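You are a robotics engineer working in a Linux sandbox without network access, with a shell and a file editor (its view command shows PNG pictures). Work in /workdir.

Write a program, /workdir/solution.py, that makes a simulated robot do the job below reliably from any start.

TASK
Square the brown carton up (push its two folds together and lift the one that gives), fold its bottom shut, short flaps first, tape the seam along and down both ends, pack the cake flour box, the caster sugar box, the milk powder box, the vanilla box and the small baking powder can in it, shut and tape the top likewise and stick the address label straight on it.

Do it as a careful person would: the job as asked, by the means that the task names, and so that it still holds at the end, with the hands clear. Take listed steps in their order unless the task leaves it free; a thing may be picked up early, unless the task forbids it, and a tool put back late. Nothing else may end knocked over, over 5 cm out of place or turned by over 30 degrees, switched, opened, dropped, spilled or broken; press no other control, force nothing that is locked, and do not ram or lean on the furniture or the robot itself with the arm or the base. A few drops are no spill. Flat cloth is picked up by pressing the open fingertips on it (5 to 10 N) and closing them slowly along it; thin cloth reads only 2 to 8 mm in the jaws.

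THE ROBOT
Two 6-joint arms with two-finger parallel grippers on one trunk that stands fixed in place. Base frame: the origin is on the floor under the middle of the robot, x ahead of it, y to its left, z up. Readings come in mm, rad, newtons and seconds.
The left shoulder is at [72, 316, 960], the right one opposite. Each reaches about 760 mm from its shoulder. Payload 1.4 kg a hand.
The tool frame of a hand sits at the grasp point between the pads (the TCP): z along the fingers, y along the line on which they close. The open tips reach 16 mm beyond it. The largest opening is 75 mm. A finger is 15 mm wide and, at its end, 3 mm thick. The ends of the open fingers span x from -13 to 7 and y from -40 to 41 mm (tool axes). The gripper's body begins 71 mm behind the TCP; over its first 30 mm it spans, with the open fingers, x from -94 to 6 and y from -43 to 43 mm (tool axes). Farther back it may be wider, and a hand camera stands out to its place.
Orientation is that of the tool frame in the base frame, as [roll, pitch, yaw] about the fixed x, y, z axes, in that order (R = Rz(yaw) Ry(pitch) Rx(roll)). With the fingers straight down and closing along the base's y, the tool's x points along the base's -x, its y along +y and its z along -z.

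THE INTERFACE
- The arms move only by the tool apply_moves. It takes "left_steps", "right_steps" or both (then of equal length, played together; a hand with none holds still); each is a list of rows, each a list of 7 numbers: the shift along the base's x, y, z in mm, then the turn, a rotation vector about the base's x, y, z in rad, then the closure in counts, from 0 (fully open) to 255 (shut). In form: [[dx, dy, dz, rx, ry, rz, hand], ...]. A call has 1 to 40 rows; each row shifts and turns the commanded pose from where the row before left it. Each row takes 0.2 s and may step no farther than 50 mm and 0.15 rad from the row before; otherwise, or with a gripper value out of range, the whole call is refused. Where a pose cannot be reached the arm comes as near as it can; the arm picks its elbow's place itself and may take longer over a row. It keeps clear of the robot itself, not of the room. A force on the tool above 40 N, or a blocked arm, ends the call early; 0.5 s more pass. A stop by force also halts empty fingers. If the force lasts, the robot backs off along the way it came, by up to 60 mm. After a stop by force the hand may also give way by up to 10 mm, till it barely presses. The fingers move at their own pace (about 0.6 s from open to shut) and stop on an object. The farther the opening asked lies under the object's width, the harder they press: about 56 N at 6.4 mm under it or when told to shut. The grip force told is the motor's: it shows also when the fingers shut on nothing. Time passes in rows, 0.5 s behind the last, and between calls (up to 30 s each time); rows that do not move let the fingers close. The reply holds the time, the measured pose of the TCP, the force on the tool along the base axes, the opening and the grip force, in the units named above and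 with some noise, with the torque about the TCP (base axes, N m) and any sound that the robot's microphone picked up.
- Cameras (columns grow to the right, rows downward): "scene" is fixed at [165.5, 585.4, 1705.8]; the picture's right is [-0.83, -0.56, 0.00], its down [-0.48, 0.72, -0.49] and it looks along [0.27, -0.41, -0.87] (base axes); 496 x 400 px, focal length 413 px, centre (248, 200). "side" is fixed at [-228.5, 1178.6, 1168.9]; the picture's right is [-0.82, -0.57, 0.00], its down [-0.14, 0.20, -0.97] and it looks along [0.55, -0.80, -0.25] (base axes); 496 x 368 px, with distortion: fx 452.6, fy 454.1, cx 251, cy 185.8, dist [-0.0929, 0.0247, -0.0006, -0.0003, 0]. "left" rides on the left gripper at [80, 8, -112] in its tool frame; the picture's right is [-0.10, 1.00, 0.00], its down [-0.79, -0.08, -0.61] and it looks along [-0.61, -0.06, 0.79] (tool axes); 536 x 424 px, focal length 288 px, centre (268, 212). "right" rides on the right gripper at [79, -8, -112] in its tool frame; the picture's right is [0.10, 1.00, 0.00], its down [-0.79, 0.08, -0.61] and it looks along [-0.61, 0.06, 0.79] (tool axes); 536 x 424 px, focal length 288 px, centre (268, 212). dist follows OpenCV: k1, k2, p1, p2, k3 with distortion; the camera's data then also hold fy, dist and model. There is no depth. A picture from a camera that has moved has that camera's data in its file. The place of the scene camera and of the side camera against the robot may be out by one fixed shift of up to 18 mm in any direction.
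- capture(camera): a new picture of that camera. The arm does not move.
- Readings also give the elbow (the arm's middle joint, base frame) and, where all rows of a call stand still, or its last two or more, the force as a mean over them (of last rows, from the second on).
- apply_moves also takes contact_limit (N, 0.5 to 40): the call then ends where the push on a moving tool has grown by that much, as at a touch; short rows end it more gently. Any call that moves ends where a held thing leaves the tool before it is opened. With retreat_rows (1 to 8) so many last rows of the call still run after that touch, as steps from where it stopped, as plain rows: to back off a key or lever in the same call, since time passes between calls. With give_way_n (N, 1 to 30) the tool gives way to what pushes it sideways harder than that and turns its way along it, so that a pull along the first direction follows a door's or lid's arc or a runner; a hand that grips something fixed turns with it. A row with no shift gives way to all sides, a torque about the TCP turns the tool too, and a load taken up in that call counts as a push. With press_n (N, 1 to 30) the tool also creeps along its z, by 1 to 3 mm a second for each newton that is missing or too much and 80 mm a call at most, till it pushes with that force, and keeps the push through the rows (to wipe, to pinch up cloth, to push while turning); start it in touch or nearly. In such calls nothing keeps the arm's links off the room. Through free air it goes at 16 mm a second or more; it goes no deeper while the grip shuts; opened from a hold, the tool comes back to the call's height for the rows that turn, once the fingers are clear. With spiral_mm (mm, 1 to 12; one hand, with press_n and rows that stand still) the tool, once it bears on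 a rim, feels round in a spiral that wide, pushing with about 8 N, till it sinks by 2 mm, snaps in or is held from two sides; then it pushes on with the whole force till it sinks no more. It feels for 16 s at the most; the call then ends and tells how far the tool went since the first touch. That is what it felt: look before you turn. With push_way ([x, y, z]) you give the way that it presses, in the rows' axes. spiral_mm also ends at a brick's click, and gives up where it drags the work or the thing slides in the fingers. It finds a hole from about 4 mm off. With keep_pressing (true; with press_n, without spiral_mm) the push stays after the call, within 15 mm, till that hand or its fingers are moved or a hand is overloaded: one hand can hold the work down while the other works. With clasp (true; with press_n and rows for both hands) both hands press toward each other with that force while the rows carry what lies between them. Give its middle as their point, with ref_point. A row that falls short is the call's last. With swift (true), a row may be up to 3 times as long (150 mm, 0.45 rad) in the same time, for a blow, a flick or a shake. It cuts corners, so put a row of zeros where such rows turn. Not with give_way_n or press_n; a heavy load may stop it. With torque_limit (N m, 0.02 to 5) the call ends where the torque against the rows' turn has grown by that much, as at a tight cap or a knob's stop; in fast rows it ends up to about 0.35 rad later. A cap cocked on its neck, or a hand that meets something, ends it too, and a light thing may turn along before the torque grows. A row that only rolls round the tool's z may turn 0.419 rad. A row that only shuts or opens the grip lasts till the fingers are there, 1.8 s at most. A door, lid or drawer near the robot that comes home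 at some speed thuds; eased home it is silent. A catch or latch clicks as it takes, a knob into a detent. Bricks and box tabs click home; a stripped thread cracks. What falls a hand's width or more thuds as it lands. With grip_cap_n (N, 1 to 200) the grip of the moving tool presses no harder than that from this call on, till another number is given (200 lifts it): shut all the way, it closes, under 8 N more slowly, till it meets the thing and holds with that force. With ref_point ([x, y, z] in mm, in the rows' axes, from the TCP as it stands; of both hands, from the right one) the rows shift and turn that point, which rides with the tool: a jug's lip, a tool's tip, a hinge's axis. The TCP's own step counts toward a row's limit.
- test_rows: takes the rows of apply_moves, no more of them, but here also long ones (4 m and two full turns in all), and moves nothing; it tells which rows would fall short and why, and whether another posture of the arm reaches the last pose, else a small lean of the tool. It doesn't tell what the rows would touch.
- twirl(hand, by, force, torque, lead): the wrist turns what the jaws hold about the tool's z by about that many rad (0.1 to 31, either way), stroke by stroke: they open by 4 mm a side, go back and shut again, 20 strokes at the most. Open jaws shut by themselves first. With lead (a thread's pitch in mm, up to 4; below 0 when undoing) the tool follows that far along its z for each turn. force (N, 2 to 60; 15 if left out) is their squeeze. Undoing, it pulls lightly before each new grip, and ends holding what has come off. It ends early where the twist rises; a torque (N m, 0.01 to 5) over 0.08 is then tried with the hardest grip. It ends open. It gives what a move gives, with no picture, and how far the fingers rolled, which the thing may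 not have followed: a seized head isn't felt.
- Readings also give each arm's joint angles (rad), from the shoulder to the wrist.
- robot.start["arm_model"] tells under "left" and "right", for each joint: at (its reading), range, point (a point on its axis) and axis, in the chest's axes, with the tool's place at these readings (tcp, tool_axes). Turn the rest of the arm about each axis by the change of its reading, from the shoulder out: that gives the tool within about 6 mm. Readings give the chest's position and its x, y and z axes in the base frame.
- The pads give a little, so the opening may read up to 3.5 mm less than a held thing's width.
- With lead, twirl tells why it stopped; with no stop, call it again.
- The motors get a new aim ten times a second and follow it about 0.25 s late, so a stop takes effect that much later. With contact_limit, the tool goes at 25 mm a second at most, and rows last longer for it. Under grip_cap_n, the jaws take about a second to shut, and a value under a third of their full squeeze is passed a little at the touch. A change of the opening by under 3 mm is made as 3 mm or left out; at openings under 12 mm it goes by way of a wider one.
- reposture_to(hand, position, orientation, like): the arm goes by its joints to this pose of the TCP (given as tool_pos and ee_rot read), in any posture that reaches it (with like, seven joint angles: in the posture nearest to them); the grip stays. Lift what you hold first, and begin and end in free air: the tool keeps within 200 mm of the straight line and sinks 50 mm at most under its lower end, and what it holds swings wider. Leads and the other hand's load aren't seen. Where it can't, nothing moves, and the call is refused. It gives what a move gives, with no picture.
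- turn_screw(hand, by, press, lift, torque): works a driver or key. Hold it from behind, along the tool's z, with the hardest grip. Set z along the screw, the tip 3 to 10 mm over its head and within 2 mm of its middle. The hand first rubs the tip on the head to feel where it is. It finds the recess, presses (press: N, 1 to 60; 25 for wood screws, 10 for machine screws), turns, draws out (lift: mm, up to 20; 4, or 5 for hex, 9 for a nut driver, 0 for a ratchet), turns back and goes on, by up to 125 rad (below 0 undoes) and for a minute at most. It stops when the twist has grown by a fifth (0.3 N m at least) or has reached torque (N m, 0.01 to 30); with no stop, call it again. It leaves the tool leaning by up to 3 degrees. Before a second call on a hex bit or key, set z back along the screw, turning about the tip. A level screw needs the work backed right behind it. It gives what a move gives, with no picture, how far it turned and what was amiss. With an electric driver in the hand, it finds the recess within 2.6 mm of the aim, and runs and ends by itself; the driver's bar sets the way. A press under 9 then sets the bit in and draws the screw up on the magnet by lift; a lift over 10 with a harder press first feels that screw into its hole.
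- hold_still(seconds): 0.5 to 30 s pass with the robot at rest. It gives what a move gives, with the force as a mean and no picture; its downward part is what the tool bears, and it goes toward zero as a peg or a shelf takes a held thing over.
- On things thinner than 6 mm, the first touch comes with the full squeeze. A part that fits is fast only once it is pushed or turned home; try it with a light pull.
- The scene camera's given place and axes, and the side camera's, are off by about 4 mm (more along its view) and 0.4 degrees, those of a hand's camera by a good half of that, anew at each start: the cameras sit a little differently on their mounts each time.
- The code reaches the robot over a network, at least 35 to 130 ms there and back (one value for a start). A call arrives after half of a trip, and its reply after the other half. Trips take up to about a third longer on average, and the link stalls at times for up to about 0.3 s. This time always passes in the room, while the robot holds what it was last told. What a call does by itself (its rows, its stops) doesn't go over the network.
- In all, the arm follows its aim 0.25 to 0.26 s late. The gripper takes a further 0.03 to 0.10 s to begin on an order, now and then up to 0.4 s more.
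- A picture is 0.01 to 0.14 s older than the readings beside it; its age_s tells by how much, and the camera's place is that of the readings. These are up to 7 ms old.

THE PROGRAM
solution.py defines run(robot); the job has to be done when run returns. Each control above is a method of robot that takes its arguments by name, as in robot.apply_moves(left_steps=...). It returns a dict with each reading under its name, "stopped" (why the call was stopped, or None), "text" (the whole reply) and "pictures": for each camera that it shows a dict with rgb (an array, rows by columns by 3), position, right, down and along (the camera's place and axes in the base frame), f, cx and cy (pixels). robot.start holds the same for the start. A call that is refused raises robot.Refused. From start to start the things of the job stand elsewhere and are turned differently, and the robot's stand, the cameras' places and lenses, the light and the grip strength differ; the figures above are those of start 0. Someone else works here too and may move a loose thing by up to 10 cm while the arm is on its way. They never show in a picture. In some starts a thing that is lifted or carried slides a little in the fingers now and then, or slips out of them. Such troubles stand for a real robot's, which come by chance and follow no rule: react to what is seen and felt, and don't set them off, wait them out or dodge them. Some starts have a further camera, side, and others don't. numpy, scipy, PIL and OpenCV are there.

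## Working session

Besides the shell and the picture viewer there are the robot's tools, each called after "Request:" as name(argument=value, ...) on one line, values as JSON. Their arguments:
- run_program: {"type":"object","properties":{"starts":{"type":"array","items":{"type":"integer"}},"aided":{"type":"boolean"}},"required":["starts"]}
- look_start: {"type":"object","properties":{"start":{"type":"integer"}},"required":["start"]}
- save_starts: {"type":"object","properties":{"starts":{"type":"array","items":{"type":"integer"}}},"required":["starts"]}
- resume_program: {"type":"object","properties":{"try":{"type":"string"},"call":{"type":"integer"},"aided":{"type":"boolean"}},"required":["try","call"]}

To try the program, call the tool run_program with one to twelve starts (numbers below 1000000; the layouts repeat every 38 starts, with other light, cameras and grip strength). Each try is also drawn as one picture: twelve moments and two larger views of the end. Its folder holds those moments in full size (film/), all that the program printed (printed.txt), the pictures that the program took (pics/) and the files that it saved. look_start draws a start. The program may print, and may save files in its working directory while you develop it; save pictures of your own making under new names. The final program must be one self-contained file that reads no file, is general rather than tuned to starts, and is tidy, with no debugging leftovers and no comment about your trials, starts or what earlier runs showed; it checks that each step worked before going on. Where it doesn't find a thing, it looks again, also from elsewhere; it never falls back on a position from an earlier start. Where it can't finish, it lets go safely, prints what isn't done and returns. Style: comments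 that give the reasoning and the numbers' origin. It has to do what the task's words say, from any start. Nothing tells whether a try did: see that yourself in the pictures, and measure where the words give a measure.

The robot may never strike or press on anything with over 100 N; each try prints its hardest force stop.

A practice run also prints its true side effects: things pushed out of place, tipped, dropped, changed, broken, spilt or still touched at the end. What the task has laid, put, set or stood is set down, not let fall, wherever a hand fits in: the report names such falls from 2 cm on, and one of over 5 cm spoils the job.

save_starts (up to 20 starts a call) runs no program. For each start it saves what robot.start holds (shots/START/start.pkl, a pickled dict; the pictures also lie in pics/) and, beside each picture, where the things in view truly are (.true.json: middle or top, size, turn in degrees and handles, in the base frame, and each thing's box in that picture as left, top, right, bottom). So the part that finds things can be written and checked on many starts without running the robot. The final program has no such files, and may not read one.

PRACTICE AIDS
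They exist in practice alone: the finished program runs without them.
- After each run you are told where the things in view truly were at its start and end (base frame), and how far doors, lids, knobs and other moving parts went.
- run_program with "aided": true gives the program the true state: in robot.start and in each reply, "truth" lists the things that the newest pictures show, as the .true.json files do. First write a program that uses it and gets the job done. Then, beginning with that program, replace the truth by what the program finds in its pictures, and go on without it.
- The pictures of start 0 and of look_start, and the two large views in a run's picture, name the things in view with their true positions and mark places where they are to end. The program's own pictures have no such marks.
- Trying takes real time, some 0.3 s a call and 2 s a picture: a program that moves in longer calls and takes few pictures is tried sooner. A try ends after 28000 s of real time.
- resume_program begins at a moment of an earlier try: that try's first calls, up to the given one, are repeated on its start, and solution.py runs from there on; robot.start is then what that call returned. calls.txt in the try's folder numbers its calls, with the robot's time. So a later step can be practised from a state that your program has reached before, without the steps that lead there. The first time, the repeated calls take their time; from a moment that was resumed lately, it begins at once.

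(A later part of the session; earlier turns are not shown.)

```bash
cd /workdir && cat src/b_room.py src/c_calib.py src/d_carton.py
```

```text
# ----------------------------------------------------------------------------------------------
# Keeping clear: the things are boxes, and an arm is a cloud of points and balls.
# ----------------------------------------------------------------------------------------------
TABLE = 740.0


class Box:
    def __init__(self, p, R, size):
        self.p, self.R, self.size = np.asarray(p, float), R, np.asarray(size, float)

    def corners(self):
        return self.p + (np.array(list(product((-0.5, 0.5), repeat=3))) * self.size) @ self.R.T


def gaps(balls, boxes):
    """The least distance from balls (x, y, z, radius) to each box; below zero they are inside."""
    axes = np.array([box.R for box in boxes])
    local = balls[:, :3] @ axes - np.einsum("bi,bij->bj", np.array([box.p for box in boxes]), axes)[:, None]
    over = np.abs(local) - np.array([box.size for box in boxes])[:, None] / 2
    return (np.linalg.norm(np.maximum(over, 0), axis=2) + np.minimum(over.max(2), 0) - balls[:, 3]).min(1)


def apartness(a, b):
    return (cdist(a[:, :3], b[:, :3]) - a[:, 3:] - b[:, 3]).min()


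def carried(balls, p, R):
    return np.column_stack([p + balls[:, :3] @ R.T, balls[:, 3]])


def rod(a, b, radius, count):
    return np.column_stack([np.linspace(a, b, count), np.full(count, radius)])


# The gripper in tool axes, as stated and as measured in the scene camera's pictures: a finger is a
# wedge from its 20 x 3 mm end to its 110 x 25 mm root; behind come rail, motor and camera.
FINGER = np.vstack([rod((x0, y0, 16), (x1, y1, -58), 0, 8) for y0, y1 in ((0, 0), (3, 25))
                    for x0, x1 in zip(np.linspace(-13, 7, 5), np.linspace(-107, 7, 5))])
HAND_BODY = np.vstack([rod((x, -33, -75), (x, 33, -75), 12, 5) for x in np.linspace(-88, -6, 5)]
                      + [rod((-44, 0, -110), (-44, 0, -170), 30, 3), rod((-83, 0, -98), (-83, 0, -98), 18, 1),
                         rod((0, 0, -122), (55, 0, -122), 8, 4), rod((82, -8, -123), (82, 8, -123), 21, 2)])


def arm_balls(hand, q, width, held=None):
    """The arm from the elbow on, with what it holds (balls in tool axes)."""
    p, R, points, axes = chain(hand, q)
    finger, normal = FINGER + [0, width / 2, 0, 0], -SIDE[hand] * axes[4]
    on_tool = [finger, finger * [1, -1, 1, 1], HAND_BODY] + ([] if held is None else [held])
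    knuckle = points[3] - 40 * normal
    return np.vstack([carried(np.vstack(on_tool), p, R), rod(points[4] - 70 * normal, points[4] - 40 * normal, 32, 2),
                      rod(knuckle - 14 * axes[3], knuckle + 14 * axes[3], 35, 2), rod(points[2], points[3], 30, 8)])


class Room:
    """The things round the arms, each a list of boxes under its name."""

    def __init__(self):
        square = np.eye(3)
        self.things = {"table": [Box((700, 0, TABLE - 50), square, (1060, 1800, 100))],
                       "robot": [Box((34, 0, 830), square, (268, 840, 66)), Box((0, 0, 1300), square, (70, 70, 900))]}

    def boxes(self, but=()):
        return [box for name, boxes in self.things.items() if name not in but for box in boxes]

    def clearance(self, balls, others=None, but=()):
        least = gaps(balls, self.boxes(but)).min()
        if others is not None:
            least = min(least, apartness(balls, others))
        return least

    def route(self, arm, goal, others, margin=24.0):
        """Postures that take an arm to a goal with the margin kept, save near ends that have less.

        The shortest way over a net of postures is tried, and where it fails that link is struck out.
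        """
        hand, width = arm.hand, max(arm.width, 75 * (1 - arm.grip / 255))

        def free(q):
            return self.clearance(arm_balls(hand, q, width, arm.held), others)

        ends = [joints_for(hand, *pose[:2])[0] for pose in (arm.aim, goal)]
        allowed = [(pose, free(q)) for pose, q in zip((arm.aim, goal), ends)]

        def fine(q):
            here = pose_at(hand, q)
            return free(q) >= min(margin, *(have - 2 + 0.2 * np.linalg.norm(here[0] - pose[0]) for pose, have in allowed))

        def steps(a, b):
            count = int(np.abs((b - a) * JOINT_LEVER).sum() / 22) + 1
            return [a + (b - a) * (k + 1) / count for k in range(count)]

        dice, nodes, verdicts = np.random.default_rng(0), list(ends), {}
        for spread in (0, 0.12, 0.25, 0.4, 0.5):
            if spread:
                near = [joints_for(hand, p + far * way, R)[0] for p, R in (arm.aim[:2], goal[:2]) for far in (250 * spread, 500 * spread)
                        for way in (Z, -R[:, 2], unit(Z - R[:, 2]), SIDE[hand] * Y, -X)]
                near += [ends[0] + dice.uniform(-0.1, 1.1) * (ends[1] - ends[0]) + dice.normal(0, spread, 6) for _ in range(50)]
                nodes += [q for q in np.clip(near, *(JOINT_RANGE + [0.06, -0.06]).T)
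                          if joints_for(hand, *pose_at(hand, q))[1] > 0.03 and fine(q)]
            lengths = cdist(np.array(nodes) * JOINT_LEVER, np.array(nodes) * JOINT_LEVER) + 40
            for _ in range(120):
                for (i, j), good in verdicts.items():
                    lengths[i, j] *= good
                before = dijkstra(lengths, indices=0, return_predecessors=True)[1]
                if before[1] < 0:
                    break
                way = [1]
                while way[0] != 0:
                    way.insert(0, before[way[0]])
                for i, j in zip(way, way[1:]):
                    if (i, j) not in verdicts:
                        between_them = steps(nodes[i], nodes[j])
                        verdicts[i, j] = verdicts[j, i] = all(map(fine, between_them[1::2] + between_them[::2]))
                    if not verdicts[i, j]:
                        break
                else:
                    return [nodes[i] for i in way]
        raise Trouble(f"the {hand} arm finds no free way to {np.round(goal[0])}")
# ----------------------------------------------------------------------------------------------
# Calibration: the joints' offsets, from how the same spots appear in pictures from many postures.
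# ----------------------------------------------------------------------------------------------
def feature_tracks(views):
    """Spots seen in two or more pictures, as lists of (picture number, pixel)."""
    sift, matcher, found = cv2.SIFT_create(1200, contrastThreshold=0.015), cv2.BFMatcher(), []
    for view in views:
        keys, marks = sift.detectAndCompute(cv2.cvtColor(view.rgb, cv2.COLOR_RGB2GRAY), view.free.astype(np.uint8))
        # OpenCV's SIFT reports places a quarter pixel too far right and down.
        found.append((np.array([k.pt for k in keys]).reshape(-1, 2) - 0.25, marks))
    parent = {}

    def root(item):
        while parent.setdefault(item, item) != item:
            item = parent[item]
        return item

    for i, a in enumerate(views):
        for j, b in enumerate(views[:i]):
            if min(len(found[i][0]), len(found[j][0])) < 12:
                continue
            pairs = np.array([(m.queryIdx, m.trainIdx) for m, second in matcher.knnMatch(found[i][1], found[j][1], k=2)
                              if m.distance < 0.75 * second.distance]).reshape(-1, 2)
            if len(pairs) < 10:
                continue
            flat_a, flat_b = (found[i][0][pairs[:, 0]] - a.centre) / a.f, (found[j][0][pairs[:, 1]] - b.centre) / b.f
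            agree = cv2.findEssentialMat(flat_a, flat_b, np.eye(3), cv2.RANSAC, 0.99, 1 / a.f)[1]
            if agree is not None and agree.sum() >= 9:
                for m, n in pairs[agree.ravel() > 0]:
                    parent[root((i, m))] = root((j, n))
    groups = {}
    for item in list(parent):
        groups.setdefault(root(item), []).append(item)
    return [[(i, found[i][0][k]) for i, k in group] for group in groups.values()
            if len({i for i, _ in group}) == len(group)]


def meeting_point(origins, directions):
    """The point nearest to several rays, and how well they fix it (0: parallel)."""
    d = directions / np.linalg.norm(directions, axis=1, keepdims=True)
    across = np.eye(3) - d[:, :, None] * d[:, None, :]
    total = across.sum(0)
    return np.linalg.solve(total + 1e-9 * np.eye(3), np.einsum("nij,nj->i", across, origins)), np.linalg.eigvalsh(total)[0]


def pixel_slopes(view, points):
    """How pixels move with their points (n, 2, 3) and with a shift and turn of the camera (n, 2, 6)."""
    lever = points - view.p
    local = lever @ view.R
    slope = np.zeros((len(points), 2, 3))
    slope[:, 0, 0] = slope[:, 1, 1] = 1
    slope[:, :, 2] = -local[:, :2] / local[:, 2:]
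    slope = (view.f / local[:, 2])[:, None, None] * slope @ view.R.T
    return slope, np.concatenate([-slope, np.cross(slope, lever[:, None, :])], 2)


def camera_slopes(view):
    """How a hand camera shifts and turns with each joint (6, 6), and with its mount (6, 6)."""
    _, R, points, axes = chain(view.hand, view.q)
    return np.hstack([np.cross(axes, view.p - points), axes]).T, np.kron(np.eye(2), R)


# Spread of the unknowns before any picture: joint offsets and play (measured over many postures), the
# gears' give, and the mount (the stated 2 mm and 0.25 degrees).
OFFSET_SPREAD = np.radians([0.6, 0.6, 0.6, 2.5, 2.5, 2.5])
PLAY_SPREAD = np.radians([0.18, 0.1, 0.1, 0.2, 0.2, 0.2])
ARM_SPREAD = np.r_[OFFSET_SPREAD, 0.5 * GEAR_GIVE, [1.5] * 3, np.radians([0.2] * 3)]


class Calibration:
    """Bundle adjustment over both arms' unknowns (18 each) and each picture's joint play (6)."""

    def __init__(self, arms, views):
        self.arms, self.views = arms, views
        self.values = np.zeros(36 + 6 * len(views))
        self.spread = np.r_[ARM_SPREAD, ARM_SPREAD, np.tile(PLAY_SPREAD, len(views))]
        self.apply()
        points, sightings = [], []
        for track in feature_tracks(views):
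            origins = np.array([views[i].p for i, _ in track])
            point, firmness = meeting_point(origins, np.array([views[i].rays(pixel) for i, pixel in track]))
            # Keep what lies on or over the table, seen from two sides, and off by no more than 9 degrees.
            miss = max(np.linalg.norm(views[i].project(point) - pixel) for i, pixel in track)
            if firmness > 0.01 and miss < 45 and 150 < point[0] < 1100 and abs(point[1]) < 800 and 660 < point[2] < 1200:
                sightings += [(i, len(points), *pixel) for i, pixel in track]
                points.append(point)
        self.points, sightings = np.array(points).reshape(-1, 3), np.array(sightings).reshape(-1, 4)
        self.seen_in, self.seen, self.pixels = sightings[:, 0].astype(int), sightings[:, 1].astype(int), sightings[:, 2:]
        self.miss = np.zeros(len(sightings))

    def apply(self):
        for k, hand in enumerate(SIDE):
            arm, own = self.arms[hand], self.values[18 * k:18 * k + 18]
            arm.offset, arm.give, arm.mount = own[:6].copy(), GEAR_GIVE + own[6:12], own[12:].copy()
        for i, view in enumerate(self.views):
            place(view, self.arms[view.hand], self.values[36 + 6 * i:42 + 6 * i])

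    def camera_by_values(self, i):
        view, slopes = self.views[i], np.zeros((6, len(self.values)))
        by_joint, by_mount = camera_slopes(view)
        first = 18 * list(SIDE).index(view.hand)
        slopes[:, first:first + 18] = np.hstack([by_joint, by_joint * view.torque, by_mount])
        slopes[:, 36 + 6 * i:42 + 6 * i] = by_joint
        return slopes

    def step(self, tolerance, more=None):
        """One Gauss-Newton step; sightings off by over tolerance pixels count less and less.

        more: a further normal matrix and gradient over the cameras' shifts and turns.
        """
        n, m = len(self.views), len(self.points)
        cameras, gradient = np.zeros((6 * n, 6 * n)), np.zeros(6 * n)
        mixed, own, own_gradient = np.zeros((6 * n, m, 3)), np.tile(1e-5 * np.eye(3), (m, 1, 1)), np.zeros((m, 3))
        for i, view in enumerate(self.views):
            mine, block = self.seen_in == i, slice(6 * i, 6 * i + 6)
            which = self.seen[mine]
            error = view.project(self.points[which]) - self.pixels[mine]
            self.miss[mine] = np.linalg.norm(error, axis=1)
            # A feature's place is good to about 0.4 pixels.
            weight = 1 / (0.4 * np.sqrt(1 + (self.miss[mine] / tolerance) ** 2))
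            by_point, by_camera = (s * weight[:, None, None] for s in pixel_slopes(view, self.points[which]))
            error = error * weight[:, None]
            cameras[block, block] = np.einsum("nki,nkj->ij", by_camera, by_camera)
            gradient[block] = np.einsum("nki,nk->i", by_camera, error)
            mixed[block, which] = np.einsum("nki,nkj->inj", by_camera, by_point)
            own[which] += np.einsum("nki,nkj->nij", by_point, by_point)
            own_gradient[which] += np.einsum("nki,nk->ni", by_point, error)
        inverse = np.linalg.inv(own)
        reduced = np.einsum("cmi,mij->cmj", mixed, inverse).reshape(6 * n, -1)
        cameras -= reduced @ mixed.reshape(6 * n, -1).T
        gradient -= reduced @ own_gradient.ravel()
        if more is not None:
            cameras, gradient = cameras + more[0], gradient + more[1]
        slopes = np.vstack([self.camera_by_values(i) for i in range(n)]) * self.spread
        normal = slopes.T @ cameras @ slopes + np.eye(len(self.values))
        change = -np.linalg.solve(normal, slopes.T @ gradient + self.values / self.spread)
        self.values += change * self.spread
        self.points -= np.einsum("mij,mj->mi", inverse, own_gradient + np.einsum("cmi,c->mi", mixed, slopes @ change))
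        self.apply()
        self.covariance = np.linalg.inv(normal) * np.outer(self.spread, self.spread)

    def solve(self):
        for k in range(22):
            self.step(max(0.6, 20 * 0.8 ** k))
        return [int(np.sum((self.miss < 1.5) & np.isin(self.seen_in, [i for i, v in enumerate(self.views) if v.hand == hand])))
                for hand in SIDE]


def pointing(tilt, toward=0.0, roll=0.0):
    """Tool axes with the fingers raised by tilt degrees from straight down, toward that azimuth."""
    return rot(Z, toward) @ rot(Y, -tilt) @ frame(-Z, x=-X) @ rot(Z, roll)


# Postures of the left arm for the survey (the right one mirrors them): place, tilt, azimuth, roll.
# They keep 200 mm over the table, short of the leaflet, and turn every wrist joint both ways.
SURVEY = [((230, 420, 1080), 18, 5, 0), ((350, 400, 1000), 8, 0, -40), ((340, 400, 1020), 45, -55, -25),
          ((330, 230, 1000), 55, -20, 45), ((290, 150, 1090), 22, -20, 0), ((370, 190, 1000), 22, -10, 65),
          ((380, 220, 980), 50, 5, -60), ((270, 300, 1100), 35, 20, -20)]


def survey_pose(hand, place, tilt, toward, roll):
    s = SIDE[hand]
    return vec(*place) * [1, s, 1], pointing(tilt, s * toward, s * roll)


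def survey(robot):
    """Look over the table from all survey postures and calibrate the arms from the pictures."""
    views = []
    for posture in SURVEY:
        robot.swing({hand: survey_pose(hand, *posture) for hand in SIDE}, speed=160, wait=2)
        views += [robot.look(hand) for hand in SIDE]
    calibration = Calibration(robot.arm, views)
    calibration.solve()
    for arm in robot.arm.values():
        arm.aim = arm.pose()
    return calibration
# ----------------------------------------------------------------------------------------------
# The carton: four walls round a parallelogram, and eight flaps. Sizes as measured in pictures.
# ----------------------------------------------------------------------------------------------
LONG, WIDE, HIGH, FLAP, CARD = 220.0, 150.0, 101.0, 75.0, 3.5
BOTTOM, TOP = -1, 1
FRONT, BACK = "front", "back"
WALLS = (FRONT, RIGHT, BACK, LEFT)


class Carton:
    """Middle p, and axes R: along the seam (to the left), front to back wall, bottom to top.

    skew is the angle by which the end walls have risen from flat (90 degrees: square), and flaps
    holds how far each (end, wall) flap is folded in (90 degrees: shut).
    """

    def __init__(self, p, R, skew=90.0, flaps=None):
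        self.p, self.R, self.skew = p, R, skew
        self.flaps = dict(flaps or {(end, wall): 0.0 for end in (BOTTOM, TOP) for wall in WALLS})

    def wall(self, name):
        """The middle of a wall's inner face, its outward normal, its direction and its width."""
        along, across, up = self.R.T
        rising = across * np.sin(np.radians(self.skew)) - along * np.cos(np.radians(self.skew))
        if name in SIDE:
            return self.p + SIDE[name] * LONG / 2 * along, SIDE[name] * cross(rising, up), rising, WIDE
        s = 1 if name == BACK else -1
        return self.p + s * WIDE / 2 * rising, s * across, along, LONG

    def hinge(self, end, name):
        """The middle of a flap's crease; the short flaps' lies one card's thickness farther in."""
        return self.wall(name)[0] + end * (HIGH / 2 - CARD * (name in SIDE)) * self.R[:, 2]

    def flap(self, end, name, angle=None):
        """The way from a flap's crease to its free edge, and its outward normal."""
        angle = np.radians(self.flaps[end, name] if angle is None else angle)
        out, up = self.wall(name)[1], end * self.R[:, 2]
        return up * np.cos(angle) - out * np.sin(angle), out * np.cos(angle) + up * np.sin(angle)

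    def boxes(self):
        panels = []
        for name in WALLS:
            middle, out, _, width = self.wall(name)
            panels.append(Box(middle + CARD / 2 * out, frame(self.R[:, 2], y=out), (width, CARD, HIGH)))
            for end in (BOTTOM, TOP):
                way, normal = self.flap(end, name)
                panels.append(Box(self.hinge(end, name) + FLAP / 2 * way + CARD / 2 * normal, frame(way, y=normal),
                                  (width - 2 * CARD * (name in SIDE), CARD, FLAP)))
        return panels
```

```bash
cd /workdir && cat ex.py
```

```text
from dev import *
def square(r,C,u,along=-25,wr=7):
    v=cross(Z,u); C=C+along*u; A=C+110*v; Cc=C-260*v; yaw=np.degrees(np.arctan2(u[1],u[0]))
    R={h:rot(u,-s*35)@pointing(33,yaw,0) for h,s in SIDE.items()}
    w={LEFT:0,RIGHT:wr}
    tip={h:vec(7,-s*(3+w[h]/2),16) for h,s in SIDE.items()}
    hz={h:(w[h]+6)*np.sin(np.radians(35)) for h in SIDE}
    at=lambda h,p:(p-R[h]@tip[h],R[h])
    now=lambda h:r.arm[h].point(tip[h])
    def go(a,b,**k): r.follow({LEFT:[at(LEFT,a)],RIGHT:[at(RIGHT,b)]},**k)
    def push(F,d=v):
        for h,s in SIDE.items(): r.arm[h].push,r.arm[h].touch=-s*F*d,tip[h]
    def tell(t): print(t,now(LEFT),now(RIGHT),'d',round(np.linalg.norm(now(LEFT)-now(RIGHT)),1),'F',r.arm[RIGHT].force,'wall',wall(peek(r)))
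    for h in SIDE: r.arm[h].grip=jaws(w[h])
    a,c=A+hz[LEFT]*Z,Cc+hz[RIGHT]*Z
    r.swing({LEFT:at(LEFT,a+9*v+90*Z),RIGHT:at(RIGHT,c-14*v+90*Z)})
    go(a+9*v+18*Z,c-14*v+18*Z,speed=80,wait=1); r.settle(*SIDE,tries=2)
    go(a+9*v-4*Z,c-14*v-4*Z,speed=40,wait=1); tell('touch')
    a=now(LEFT); c[2]=now(RIGHT)[2]; span=lambda:np.linalg.norm(now(LEFT)-now(RIGHT))
    r.line(RIGHT,*at(RIGHT,c-14*v+2*Z),speed=30,wait=1); r.settle(RIGHT,within=1,tries=2); tell('hover')
    c=c+v*((a-c)@v-370)
    for k in range(3):
        r.line(RIGHT,*at(RIGHT,c+8*v+(2+2*k)*Z),speed=30,wait=1); tell('meet')
        if span()<374: break
    a,z=now(LEFT),c[2]; c=now(RIGHT); c[2]=z
    push(4); go(a-3*Z,c-3*Z,wait=1); tell('push')
    assert 365<span()<375
    push(9); go(a-3*Z,c-2*Z,wait=1); tell('push')
    assert 365<span()<375
    span0=span(); a,c=now(LEFT),now(RIGHT); v=unit((a-c)*[1,1,0]); B=c+150*v-5.2*Z
    def corner(t): t=np.radians(t); return B+150*(-v*np.cos(t)+Z*np.sin(t))
    last=2
    for th,F in ((4,15),(9,20),(24,16),(45,6),(70,3),(100,3)):
        push(F,unit(a-corner(th)))
        ts=np.linspace(last,th,2+int((th-last)/12))[1:]; last=th
        r.follow({LEFT:[at(LEFT,a-2*Z)]*len(ts),RIGHT:[at(RIGHT,corner(t)) for t in ts]},speed=60,wait=1); tell('th%d'%th)
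        if th<=24: assert span()>span0-20
        if th==24: assert span()<span0-4
    return dict(a=a,B=B,v=v,u=cross(v,Z),R=R,tip=tip)

def gun_truth(r,cams=('scene','right')):
    T=peek(r,cams)
    if 'red tape gun' not in T:
        import truth; l=truth.truth(36)['address label']; print('gun not listed'); T['red tape gun']=dict(centre=vec(*l['centre'][:2],777)+rot(Z,l['yaw']+90)@vec(89,147,0),yaw=l['yaw']+90)
    g=T['red tape gun']; return vec(*g['centre'])-SHIFT,rot(Z,g['yaw'])
def grasp_pose(G,flip,beta=0,ga=-72):
    o,Rg=G; a,b,c=Rg.T
    return o+Rg@vec(ga,-17,0),frame(-c*np.cos(np.radians(beta))+a*np.sin(np.radians(beta)),y=-b if flip else b)
def take(r,P,w=50):
    r.arm[RIGHT].grip=jaws(w)
    r.travel({RIGHT:(P[0]+90*Z,P[1])}); r.line(RIGHT,P[0]+30*Z,wait=1); r.settle(RIGHT,tries=2)
    r.line(RIGHT,P[0],speed=80,wait=1); r.grip({RIGHT:SHUT},wait=5); show(r,RIGHT,'gripped')
def pivot(G,deg):
    o,Rg=G; c=o+Rg@vec(34,7.5,0); Q=rot(Z,deg); return c+Q@(o-c),Q@Rg
def regrasp(r):
    G=gun_truth(r); take(r,grasp_pose(G,0,10))
    turn=next(d for d in range(-30,-90,-2) if r.arm[RIGHT].room(grasp_pose(pivot(G,d),1))>.1); print('turn',turn)
    r.follow({RIGHT:[grasp_pose(pivot(G,d),0,10) for d in np.linspace(0,turn,8)[1:]]},speed=100,wait=1); show(r,RIGHT,'pivoted')
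    r.grip({RIGHT:jaws(50)}); r.shift(RIGHT,90*Z)
    G2=gun_truth(r); r.room.things['gun']=gun_boxes(*G2); print(G2[0],pivot(G,turn)[0],np.degrees(rotvec(G2[1])))
    P=grasp_pose(G2,1); take(r,P)
    p,R=r.arm[RIGHT].pose(); G2=gun_truth(r,('scene',))
    return R.T@(G2[0]-p),R.T@G2[1]
SH=vec(16,11,0)
def gun_tool(hold,roller,az,psi):
    t=rot(Z,az)@X; a=-Z*np.cos(np.radians(psi))-t*np.sin(np.radians(psi)); b=-t*np.cos(np.radians(psi))+Z*np.sin(np.radians(psi))
    Rg=np.column_stack([a,b,cross(a,b)]); R=Rg@hold[1].T
    return roller-Rg@vec(141,-50,0)-R@hold[0],R
def leaning(h,along,lean,tilt):
    u=cross(along,Z); yaw=np.degrees(np.arctan2(u[1],u[0]))
    return rot(along,-tilt)@rot(u,-SIDE[h]*lean)@pointing(0,yaw)
def tip_at(p,R,tip=vec(-3,0,16)): return p-R@tip,R
def overfold(r,c,goal=138):
    v=c.R[:,0]*[1,1,0]; v=unit(v); B=c.wall(FRONT)[0]-110*v; B[2]=743.5
    top=lambda t:B+150*(-v*np.cos(np.radians(t))+Z*np.sin(np.radians(t)))+3.5*Z+70*v
    R=leaning(LEFT,v,18,12); L=r.arm[LEFT]; tip=vec(7,3,16)
    L.push=0*Z; p,R0=L.aim
    r.follow({LEFT:[(p+20*v+10*Z,R0),(p+70*v+170*Z,R0),tip_at(top(c.skew)+30*Z,R,tip)]},wait=1); r.settle(LEFT,tries=1)
    r.line(LEFT,*tip_at(top(c.skew)-6*Z,R,tip),speed=50,wait=1); c=carton_truth(r,c,tag='on top'); print(L.point(tip),top(c.skew),L.force)
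    r.arm[RIGHT].push=0*Z; r.follow({RIGHT:[(r.arm[RIGHT].aim[0]+d,r.arm[RIGHT].aim[1]) for d in (-25*v,-70*v+40*Z)]}); c=carton_truth(r,c,tag='right off')
    last=c.skew
    for th,dz in ((115,-6),(goal,-5),(115,-3),(95,0)):
        r.follow({LEFT:[tip_at(top(t)+dz*Z,R,tip) for t in np.linspace(last,th,4)[1:]]},speed=70,wait=1); last=th
        if th==goal: r.link.hold_still(seconds=12)
        c=carton_truth(r,c,tag='th%d'%th); print(L.point(tip),L.force)
    r.shift(LEFT,40*Z,wait=2); return carton_truth(r,c,tag='free')
CT={h:vec(-3,-SIDE[h]*3,16) for h in SIDE}
def clasp_poses(G,along,tilt,gap,lean=38):
    return {h:tip_at(G+SIDE[h]*(113.5+gap)*along,leaning(h,along,lean,tilt),CT[h]) for h in SIDE}
def both(r,poses,**k): return r.follow({h:[P[h] for P in poses] for h in SIDE},**k)
def tips(r): return [r.arm[h].point(CT[h]) for h in SIDE]
def clasp(r,G,along,tilt,top,F=5):
    for h in SIDE: r.arm[h].grip=SHUT
    r.swing(clasp_poses(G*[1,1,0]+top*Z,along,tilt/2,35),speed=200)
    both(r,[clasp_poses(G,along,tilt,22)],wait=1); r.settle(*SIDE,tries=1)
    both(r,[clasp_poses(G,along,tilt,-8)],speed=40,wait=1); a,b=tips(r); print('meet',a,b,(a-b)@along)
    for h in SIDE: r.arm[h].push=-SIDE[h]*F*along
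    both(r,[clasp_poses(G,along,tilt,-4)],speed=40,wait=2); a,b=tips(r); print('clasp',a,b,(a-b)@along,r.arm[LEFT].force,r.arm[RIGHT].force)
def short_flaps(r,c,end,deep,frm=0,holds=(0,)):
    along=unit(c.R[:,0]*[1,1,0]); near=-cross(along,Z)
    def P(phi,gap=0):
        o={}
        for h in SIDE:
            way,n=c.flap(end,h,phi); d=c.wall(h)[2]
            p=c.hinge(end,h)+56*way+(3.5+gap)*n+d*np.sign(d@near)*20
            o[h]=tip_at(p,leaning(h,along,np.interp(phi,(0,90,150,170),(36,24,2,-8)),np.interp(phi,(45,120),(22,10))),CT[h])
        return o
    r.travel(P(frm,22)); r.settle(*SIDE,tries=1)
    for hold in holds:
        both(r,[P(f) for f in np.linspace(frm,deep,9)],speed=90,wait=2); d=carton_truth(r,c,tag='deep%d'%deep); print(tips(r))
        if hold: r.link.hold_still(seconds=hold)
        frm=80
        both(r,[P(f) for f in np.linspace(deep,frm,5)[1:]]+[P(frm,30)],speed=90,wait=2); d=carton_truth(r,d,tag='rest after %d'%hold)
    return d
class Long:
    def __init__(s,c,end):
        s.c,s.end=c,end; s.along=unit(c.R[:,0]*[1,1,0]); s.out=cross(s.along,Z); s.top=c.p+50.5*Z
        s.near,s.far=(FRONT,BACK) if c.R[:,1]@s.out>0 else (BACK,FRONT)
def pinch_pose(c,key,h,lean,off,depth=16,bend=0):
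    way,n=c.flap(*key); s=SIDE[h]; along=c.R[:,0]*np.sign(c.R[1,0])
    p=c.hinge(*key)+(75-depth)*way+1.75*n+off*along
    way=way*np.cos(np.radians(bend))+n*np.sin(np.radians(bend)); l=np.radians(lean)
    return p,frame(-way*np.cos(l)-s*along*np.sin(l),x=s*along*np.cos(l)-way*np.sin(l))
def moved(c,Q,about,by=0*Z): return Carton(about+Q@(c.p-about)+by,Q@c.R,c.skew,c.flaps)
def corners(c): return np.array([c.hinge(e,w)+k*75*c.flap(e,w)[0]+3.5*c.wall(w)[1]+s*c.wall(w)[3]/2*c.wall(w)[2] for e in (BOTTOM,TOP) for w in WALLS for s in (1,-1) for k in (0,1)])
def resting(c,gap=0): return moved(c,np.eye(3),0*Z,(740+gap-corners(c)[:,2].min())*Z)
def stand_plan(c,goal,az,h=LEFT,lean=34,off=-20,bend=22,drag=50):
    along=unit(c.R[:,0]*[1,1,0]); key=(BOTTOM,BACK); az0=np.degrees(np.arctan2(along[1],along[0])); cs=[]; al=rot(Z,az)@X
    goal=vec(*goal,0)-drag/2*al
    for th,t,gap in ((0,0,0),(bend/2,0,0),(bend,0,0),(38,0,2),(55,.15,10),(72,.5,18),(90,1,22),(90,1,3)):
        cs.append(resting(Carton(c.p+t*(goal-c.p),rot(Z,t*(az-az0))@rot(along,th)@c.R,c.skew,c.flaps),gap))
    return cs,[pinch_pose(d,key,h,lean,off,bend=b) for d,b in zip(cs,[bend,bend/2]+[0]*9)]
def stand(r,c,goal,az,h=LEFT,drag=50,**k):
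    cs,P=stand_plan(c,goal,az,h,drag=drag,**k); a=r.arm[h]; back=-c.R[:,2]; al=cs[-1].R[:,0]
    a.grip=jaws(44); r.travel({h:(P[0][0]+55*back,P[0][1])}); r.line(h,P[0][0]+42*back,wait=1); r.settle(h,tries=1)
    r.line(h,*P[0],speed=70,wait=1); carton_truth(r,c,tag='in')
    a.grip=SHUT; r.follow({h:[(P[0][0]+z*Z,P[0][1]) for z in (0,4,10,16)]+P[1:3]},speed=80,wait=1); carton_truth(r,cs[2],tag='pinched'); print(cs[2].p,a.width)
    r.follow({h:P[3:-1]},speed=100,wait=2); carton_truth(r,cs[-2],tag='high'); print(cs[-2].p,a.width)
    p,R=P[-1]; H=cs[-1].hinge(BOTTOM,BACK); Q=rot(al,-9); p2,R2=H+Q@(p-H),Q@R
    r.line(h,p2,R2,speed=40,wait=1); carton_truth(r,cs[-1],tag='down')
    r.line(h,p2+drag*al,R2,speed=50,wait=1); carton_truth(r,cs[-1],tag='dragged')
    r.line(h,p+drag*al-4*Z,R,speed=40,wait=1); carton_truth(r,cs[-1],tag='level')
    r.grip({h:jaws(40)},wait=3); r.shift(h,-55*a.aim[1][:,2]); return carton_truth(r,cs[-1],tag='free')
def end_pinch(c,key,h,phi,lean,bulk,off=96,r0=55):
    way,n=c.flap(*key,phi); s=SIDE[h]; along=c.R[:,0]*np.sign(c.R[1,0]); l=np.radians(lean)
    return c.hinge(*key)+r0*way+1.75*n+s*off*along,frame(-way*np.cos(l)-s*along*np.sin(l),x=bulk*(s*along*np.cos(l)-way*np.sin(l)))
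def astride(c,end,h,off,z,lean,tilt=0,shift=0):
    g=Long(c,end); s=SIDE[h]; l=np.radians(lean)
    return tip_at(g.top+off*g.along+shift*g.out+(3.5+z)*Z,rot(g.along,-tilt)@frame(-Z*np.cos(l)-s*g.along*np.sin(l),x=s*g.along),vec(7,0,16))
def roll_flap(r,c,end,w,lean,most=75,F=5):
    a=r.arm[LEFT]; P=lambda f:end_pinch(c,(end,w),LEFT,f,lean,1,off=98,r0=55); f0=c.flaps[end,w]
    top=max(f for f in range(0,most+1,2) if all(a.room(P(g))>.06 for g in range(0,f+1,6)) and a.room(P(f))>.06)
    a.grip=jaws(32); a.touch=0*Z; r.travel({LEFT:back(P(f0),55)}); r.line(LEFT,*back(P(f0),45),wait=1); r.settle(LEFT,tries=2)
    r.line(LEFT,*P(f0),speed=70,wait=1); r.grip({LEFT:SHUT},wait=5); print(a.width,top)
    r.follow({LEFT:[(*P(f0),-F*Z)]+[P(f) for f in np.linspace(f0,top,8)[1:]]},speed=60,wait=1); d=carton_truth(r,c,tag='top'); show(r,LEFT)
    return d,P,top
def back(Q,d): return Q[0]-d*Q[1][:,2],Q[1]
def long8(r,c,end):
    g=Long(c,end); Rr=r.arm[RIGHT]
    d,P,top=roll_flap(r,c,end,g.near,76); r.link.hold_still(seconds=5); rest=.58*top
    r.follow({LEFT:[P((top+rest)/2),(*P(rest),0*Z)]},speed=70); r.grip({LEFT:jaws(30)},wait=3); r.line(LEFT,*back(P(rest),50),wait=1)
    c=carton_truth(r,c,tag='rest')
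    c,P,top=roll_flap(r,c,end,g.far,82,54)
    A=lambda z,t=0,s=0:astride(c,end,RIGHT,0,z,45,t,s)
    Rr.grip=OPEN; Rr.touch=vec(7,0,16); r.travel({RIGHT:A(75,10,-4)}); r.settle(RIGHT,tries=1)
    r.line(RIGHT,*A(36,4,-4),speed=70,wait=1); r.grip({RIGHT:jaws(55)}); carton_truth(r,c,tag='astride')
    r.arm[LEFT].grip=jaws(26); r.follow({LEFT:[(*P(top),0*Z)]},wait=2); r.line(LEFT,*back(P(top),50),wait=1); carton_truth(r,c,tag='handed')
    Rr.grip=jaws(36); r.line(RIGHT,*A(24),-8*Z,speed=50,wait=1); carton_truth(r,c,tag='z24'); show(r,RIGHT)
    Rr.grip=jaws(26); r.line(RIGHT,*A(0),-12*Z,speed=50,wait=1); carton_truth(r,c,tag='z0'); show(r,RIGHT)
    r.line(RIGHT,*A(0),-17*Z,speed=50,wait=1); carton_truth(r,c,tag='17N'); show(r,RIGHT)
    r.link.hold_still(seconds=10)
    for F in (14,11,8): r.line(RIGHT,*A(0),-F*Z,speed=50,wait=2); carton_truth(r,c,tag='%dN'%F); show(r,RIGHT)
    Rr.grip=jaws(50); r.follow({RIGHT:[(*A(30),0*Z),A(75,10)]},speed=70,wait=1)
    return carton_truth(r,c,tag='rest')
SOLE=vec(-57,0,-17)
def sole(c,end,off,z,twist,across=0,lean=0,a=41):
    g=Long(c,end); way=rot(Z,twist)@g.out; a=np.radians(a)
    return tip_at(g.top+off*g.along+across*g.out+(3.5+z)*Z,rot(way,-lean)@frame(way*np.sin(a)-Z*np.cos(a),x=way),SOLE)
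def press_shut(r,c,end,off=55,twist=15,lean=15,across=6):
    L=r.arm[LEFT]; S=lambda z,a=across:sole(c,end,off,z,twist,a,lean); L.grip=SHUT; L.touch=SOLE
    z0=75*np.cos(np.radians(min(c.flaps[end,FRONT],c.flaps[end,BACK])))
    r.travel({LEFT:S(z0+22)}); r.settle(LEFT,tries=1)
    for z,F in ((z0-4,1),(50,8),(36,14),(18,15),(0,13),(-2,17)):
        if z>z0-3: continue
        r.line(LEFT,*S(z,across*z/z0),-F*Z,speed=40,wait=1); d=carton_truth(r,c,tag='z%d'%z); show(r,LEFT)
    return d,S

def hold_shut(r,c,end,off=72,twist=15,lean=15,F=12):
    L=r.arm[LEFT]; S=lambda z:sole(c,end,off,z,twist,0,lean); L.grip=SHUT; L.touch=SOLE
    r.travel({LEFT:S(70)}); r.settle(LEFT,tries=1)
    r.follow({LEFT:[(*S(46),-1*Z),(*S(30),-5*Z),(*S(14),-8*Z),(*S(0),-F*Z)]},speed=50,wait=2); d=carton_truth(r,c,tag='shut'); show(r,LEFT)
    return d,S
def gun_in_hand(r,hold):
    a=r.arm[RIGHT]; a.load=(4.3,hold[0]+hold[1]@vec(10,0,0)); a.touch=hold[0]+hold[1]@vec(141,-50,0)
    B=np.vstack([rod((-150,-17,0),(-30,-17,0),16,6),rod((34,7.5,3),(34,7.5,3),60,1),rod((100,-30,0),(100,-30,0),32,1),rod((141,-50,-16),(141,-50,16),14,3)])
    a.held=carried(B,*hold); r.room.things.pop('gun',None)
def tellgun(r,g,tag):
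    a=r.arm[RIGHT]; M=np.array([g.along,g.out,Z]); T=peek(r); t=T.get('red tape gun',{})
    print(tag,f'#{r.link.n} roller',M@(a.point(a.touch)-g.top),'F',M@a.force,'tw',a.twist*10,'w',a.width,'gun',t.get('centre'),t.get('tilt'),[ (k,v) for k,v in T.items() if 'tape' in k and k not in('red tape gun','tape board')])
def straddle(r,c,end,off=85,lean=35,F=17,r0=55):
    L=r.arm[LEFT]; L.touch=vec(7,0,16); f0=(c.flaps[end,FRONT]+c.flaps[end,BACK])/2
    def A(f,k=1,up=0):
        s,co=np.sin(np.radians(f)),np.cos(np.radians(f))
        return (*astride(c,end,LEFT,off,r0*co+3.5*s-3.5+up,lean),-k*14*s*max(f-f0,0)/(90-f0)*Z,jaws(2*(75-r0*s+3.5*co)))
    L.grip=OPEN; r.travel({LEFT:A(f0,0,34)[:2]}); r.settle(LEFT,tries=2)
    r.follow({LEFT:[A(f0)]},speed=60,wait=1); carton_truth(r,c,tag='on'); show(r,LEFT)
    r.follow({LEFT:[A(f) for f in np.linspace(f0,72,4)[1:]]},speed=40,wait=1); carton_truth(r,c,tag='72'); show(r,LEFT)
    r.follow({LEFT:[A(81),A(90),A(90,F/14)]},speed=40,wait=2); d=carton_truth(r,c,tag='shut'); show(r,LEFT)
    return d,A
def true_hold(r,hold,tag=None):
    p,R=r.arm[RIGHT].pose(); t=peek(r).get('red tape gun',{})
    if 'handles' not in t: return vec(71,-17,0),hold[1]
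    o=vec(*t['centre'])-SHIFT; Rg=R@hold[1]
    u,v=unit(Rg@vec(-94,-17,0)),unit(vec(*t['handles'][0])-vec(*t['centre'])); Rg=turned(cross(u,v))@Rg
    h=(R.T@(o-p),R.T@Rg)
    if tag: print(tag,'hold',h[0],np.degrees(rotvec(h[1]@np.diag([1,-1,-1]))),'tilt',t['tilt'],round(np.degrees(np.arccos(Rg[2,2])),1))
    return h
def tellgun(r,g,tag):
    a=r.arm[RIGHT]; M=np.array([g.along,g.out,Z]); p,R=a.pose(); h=true_hold(r,(0*Z,np.diag([1.,-1,-1]))); Rg=R@h[1]; o=p+R@h[0]
    print(tag,f'#{r.link.n} roller',M@(a.point(a.touch)-g.top),'true',M@(o+Rg@vec(141,-50,0)-g.top),'axis',np.degrees(M@Rg[:,2])[[0,2]],'psi %.0f'%np.degrees(np.arctan2(-Rg[:,0]@g.along,-Rg[2,0])),'slip',h[0],np.degrees(rotvec(h[1]@np.diag([1,-1,-1])))[1:],'F',M@a.force)
```

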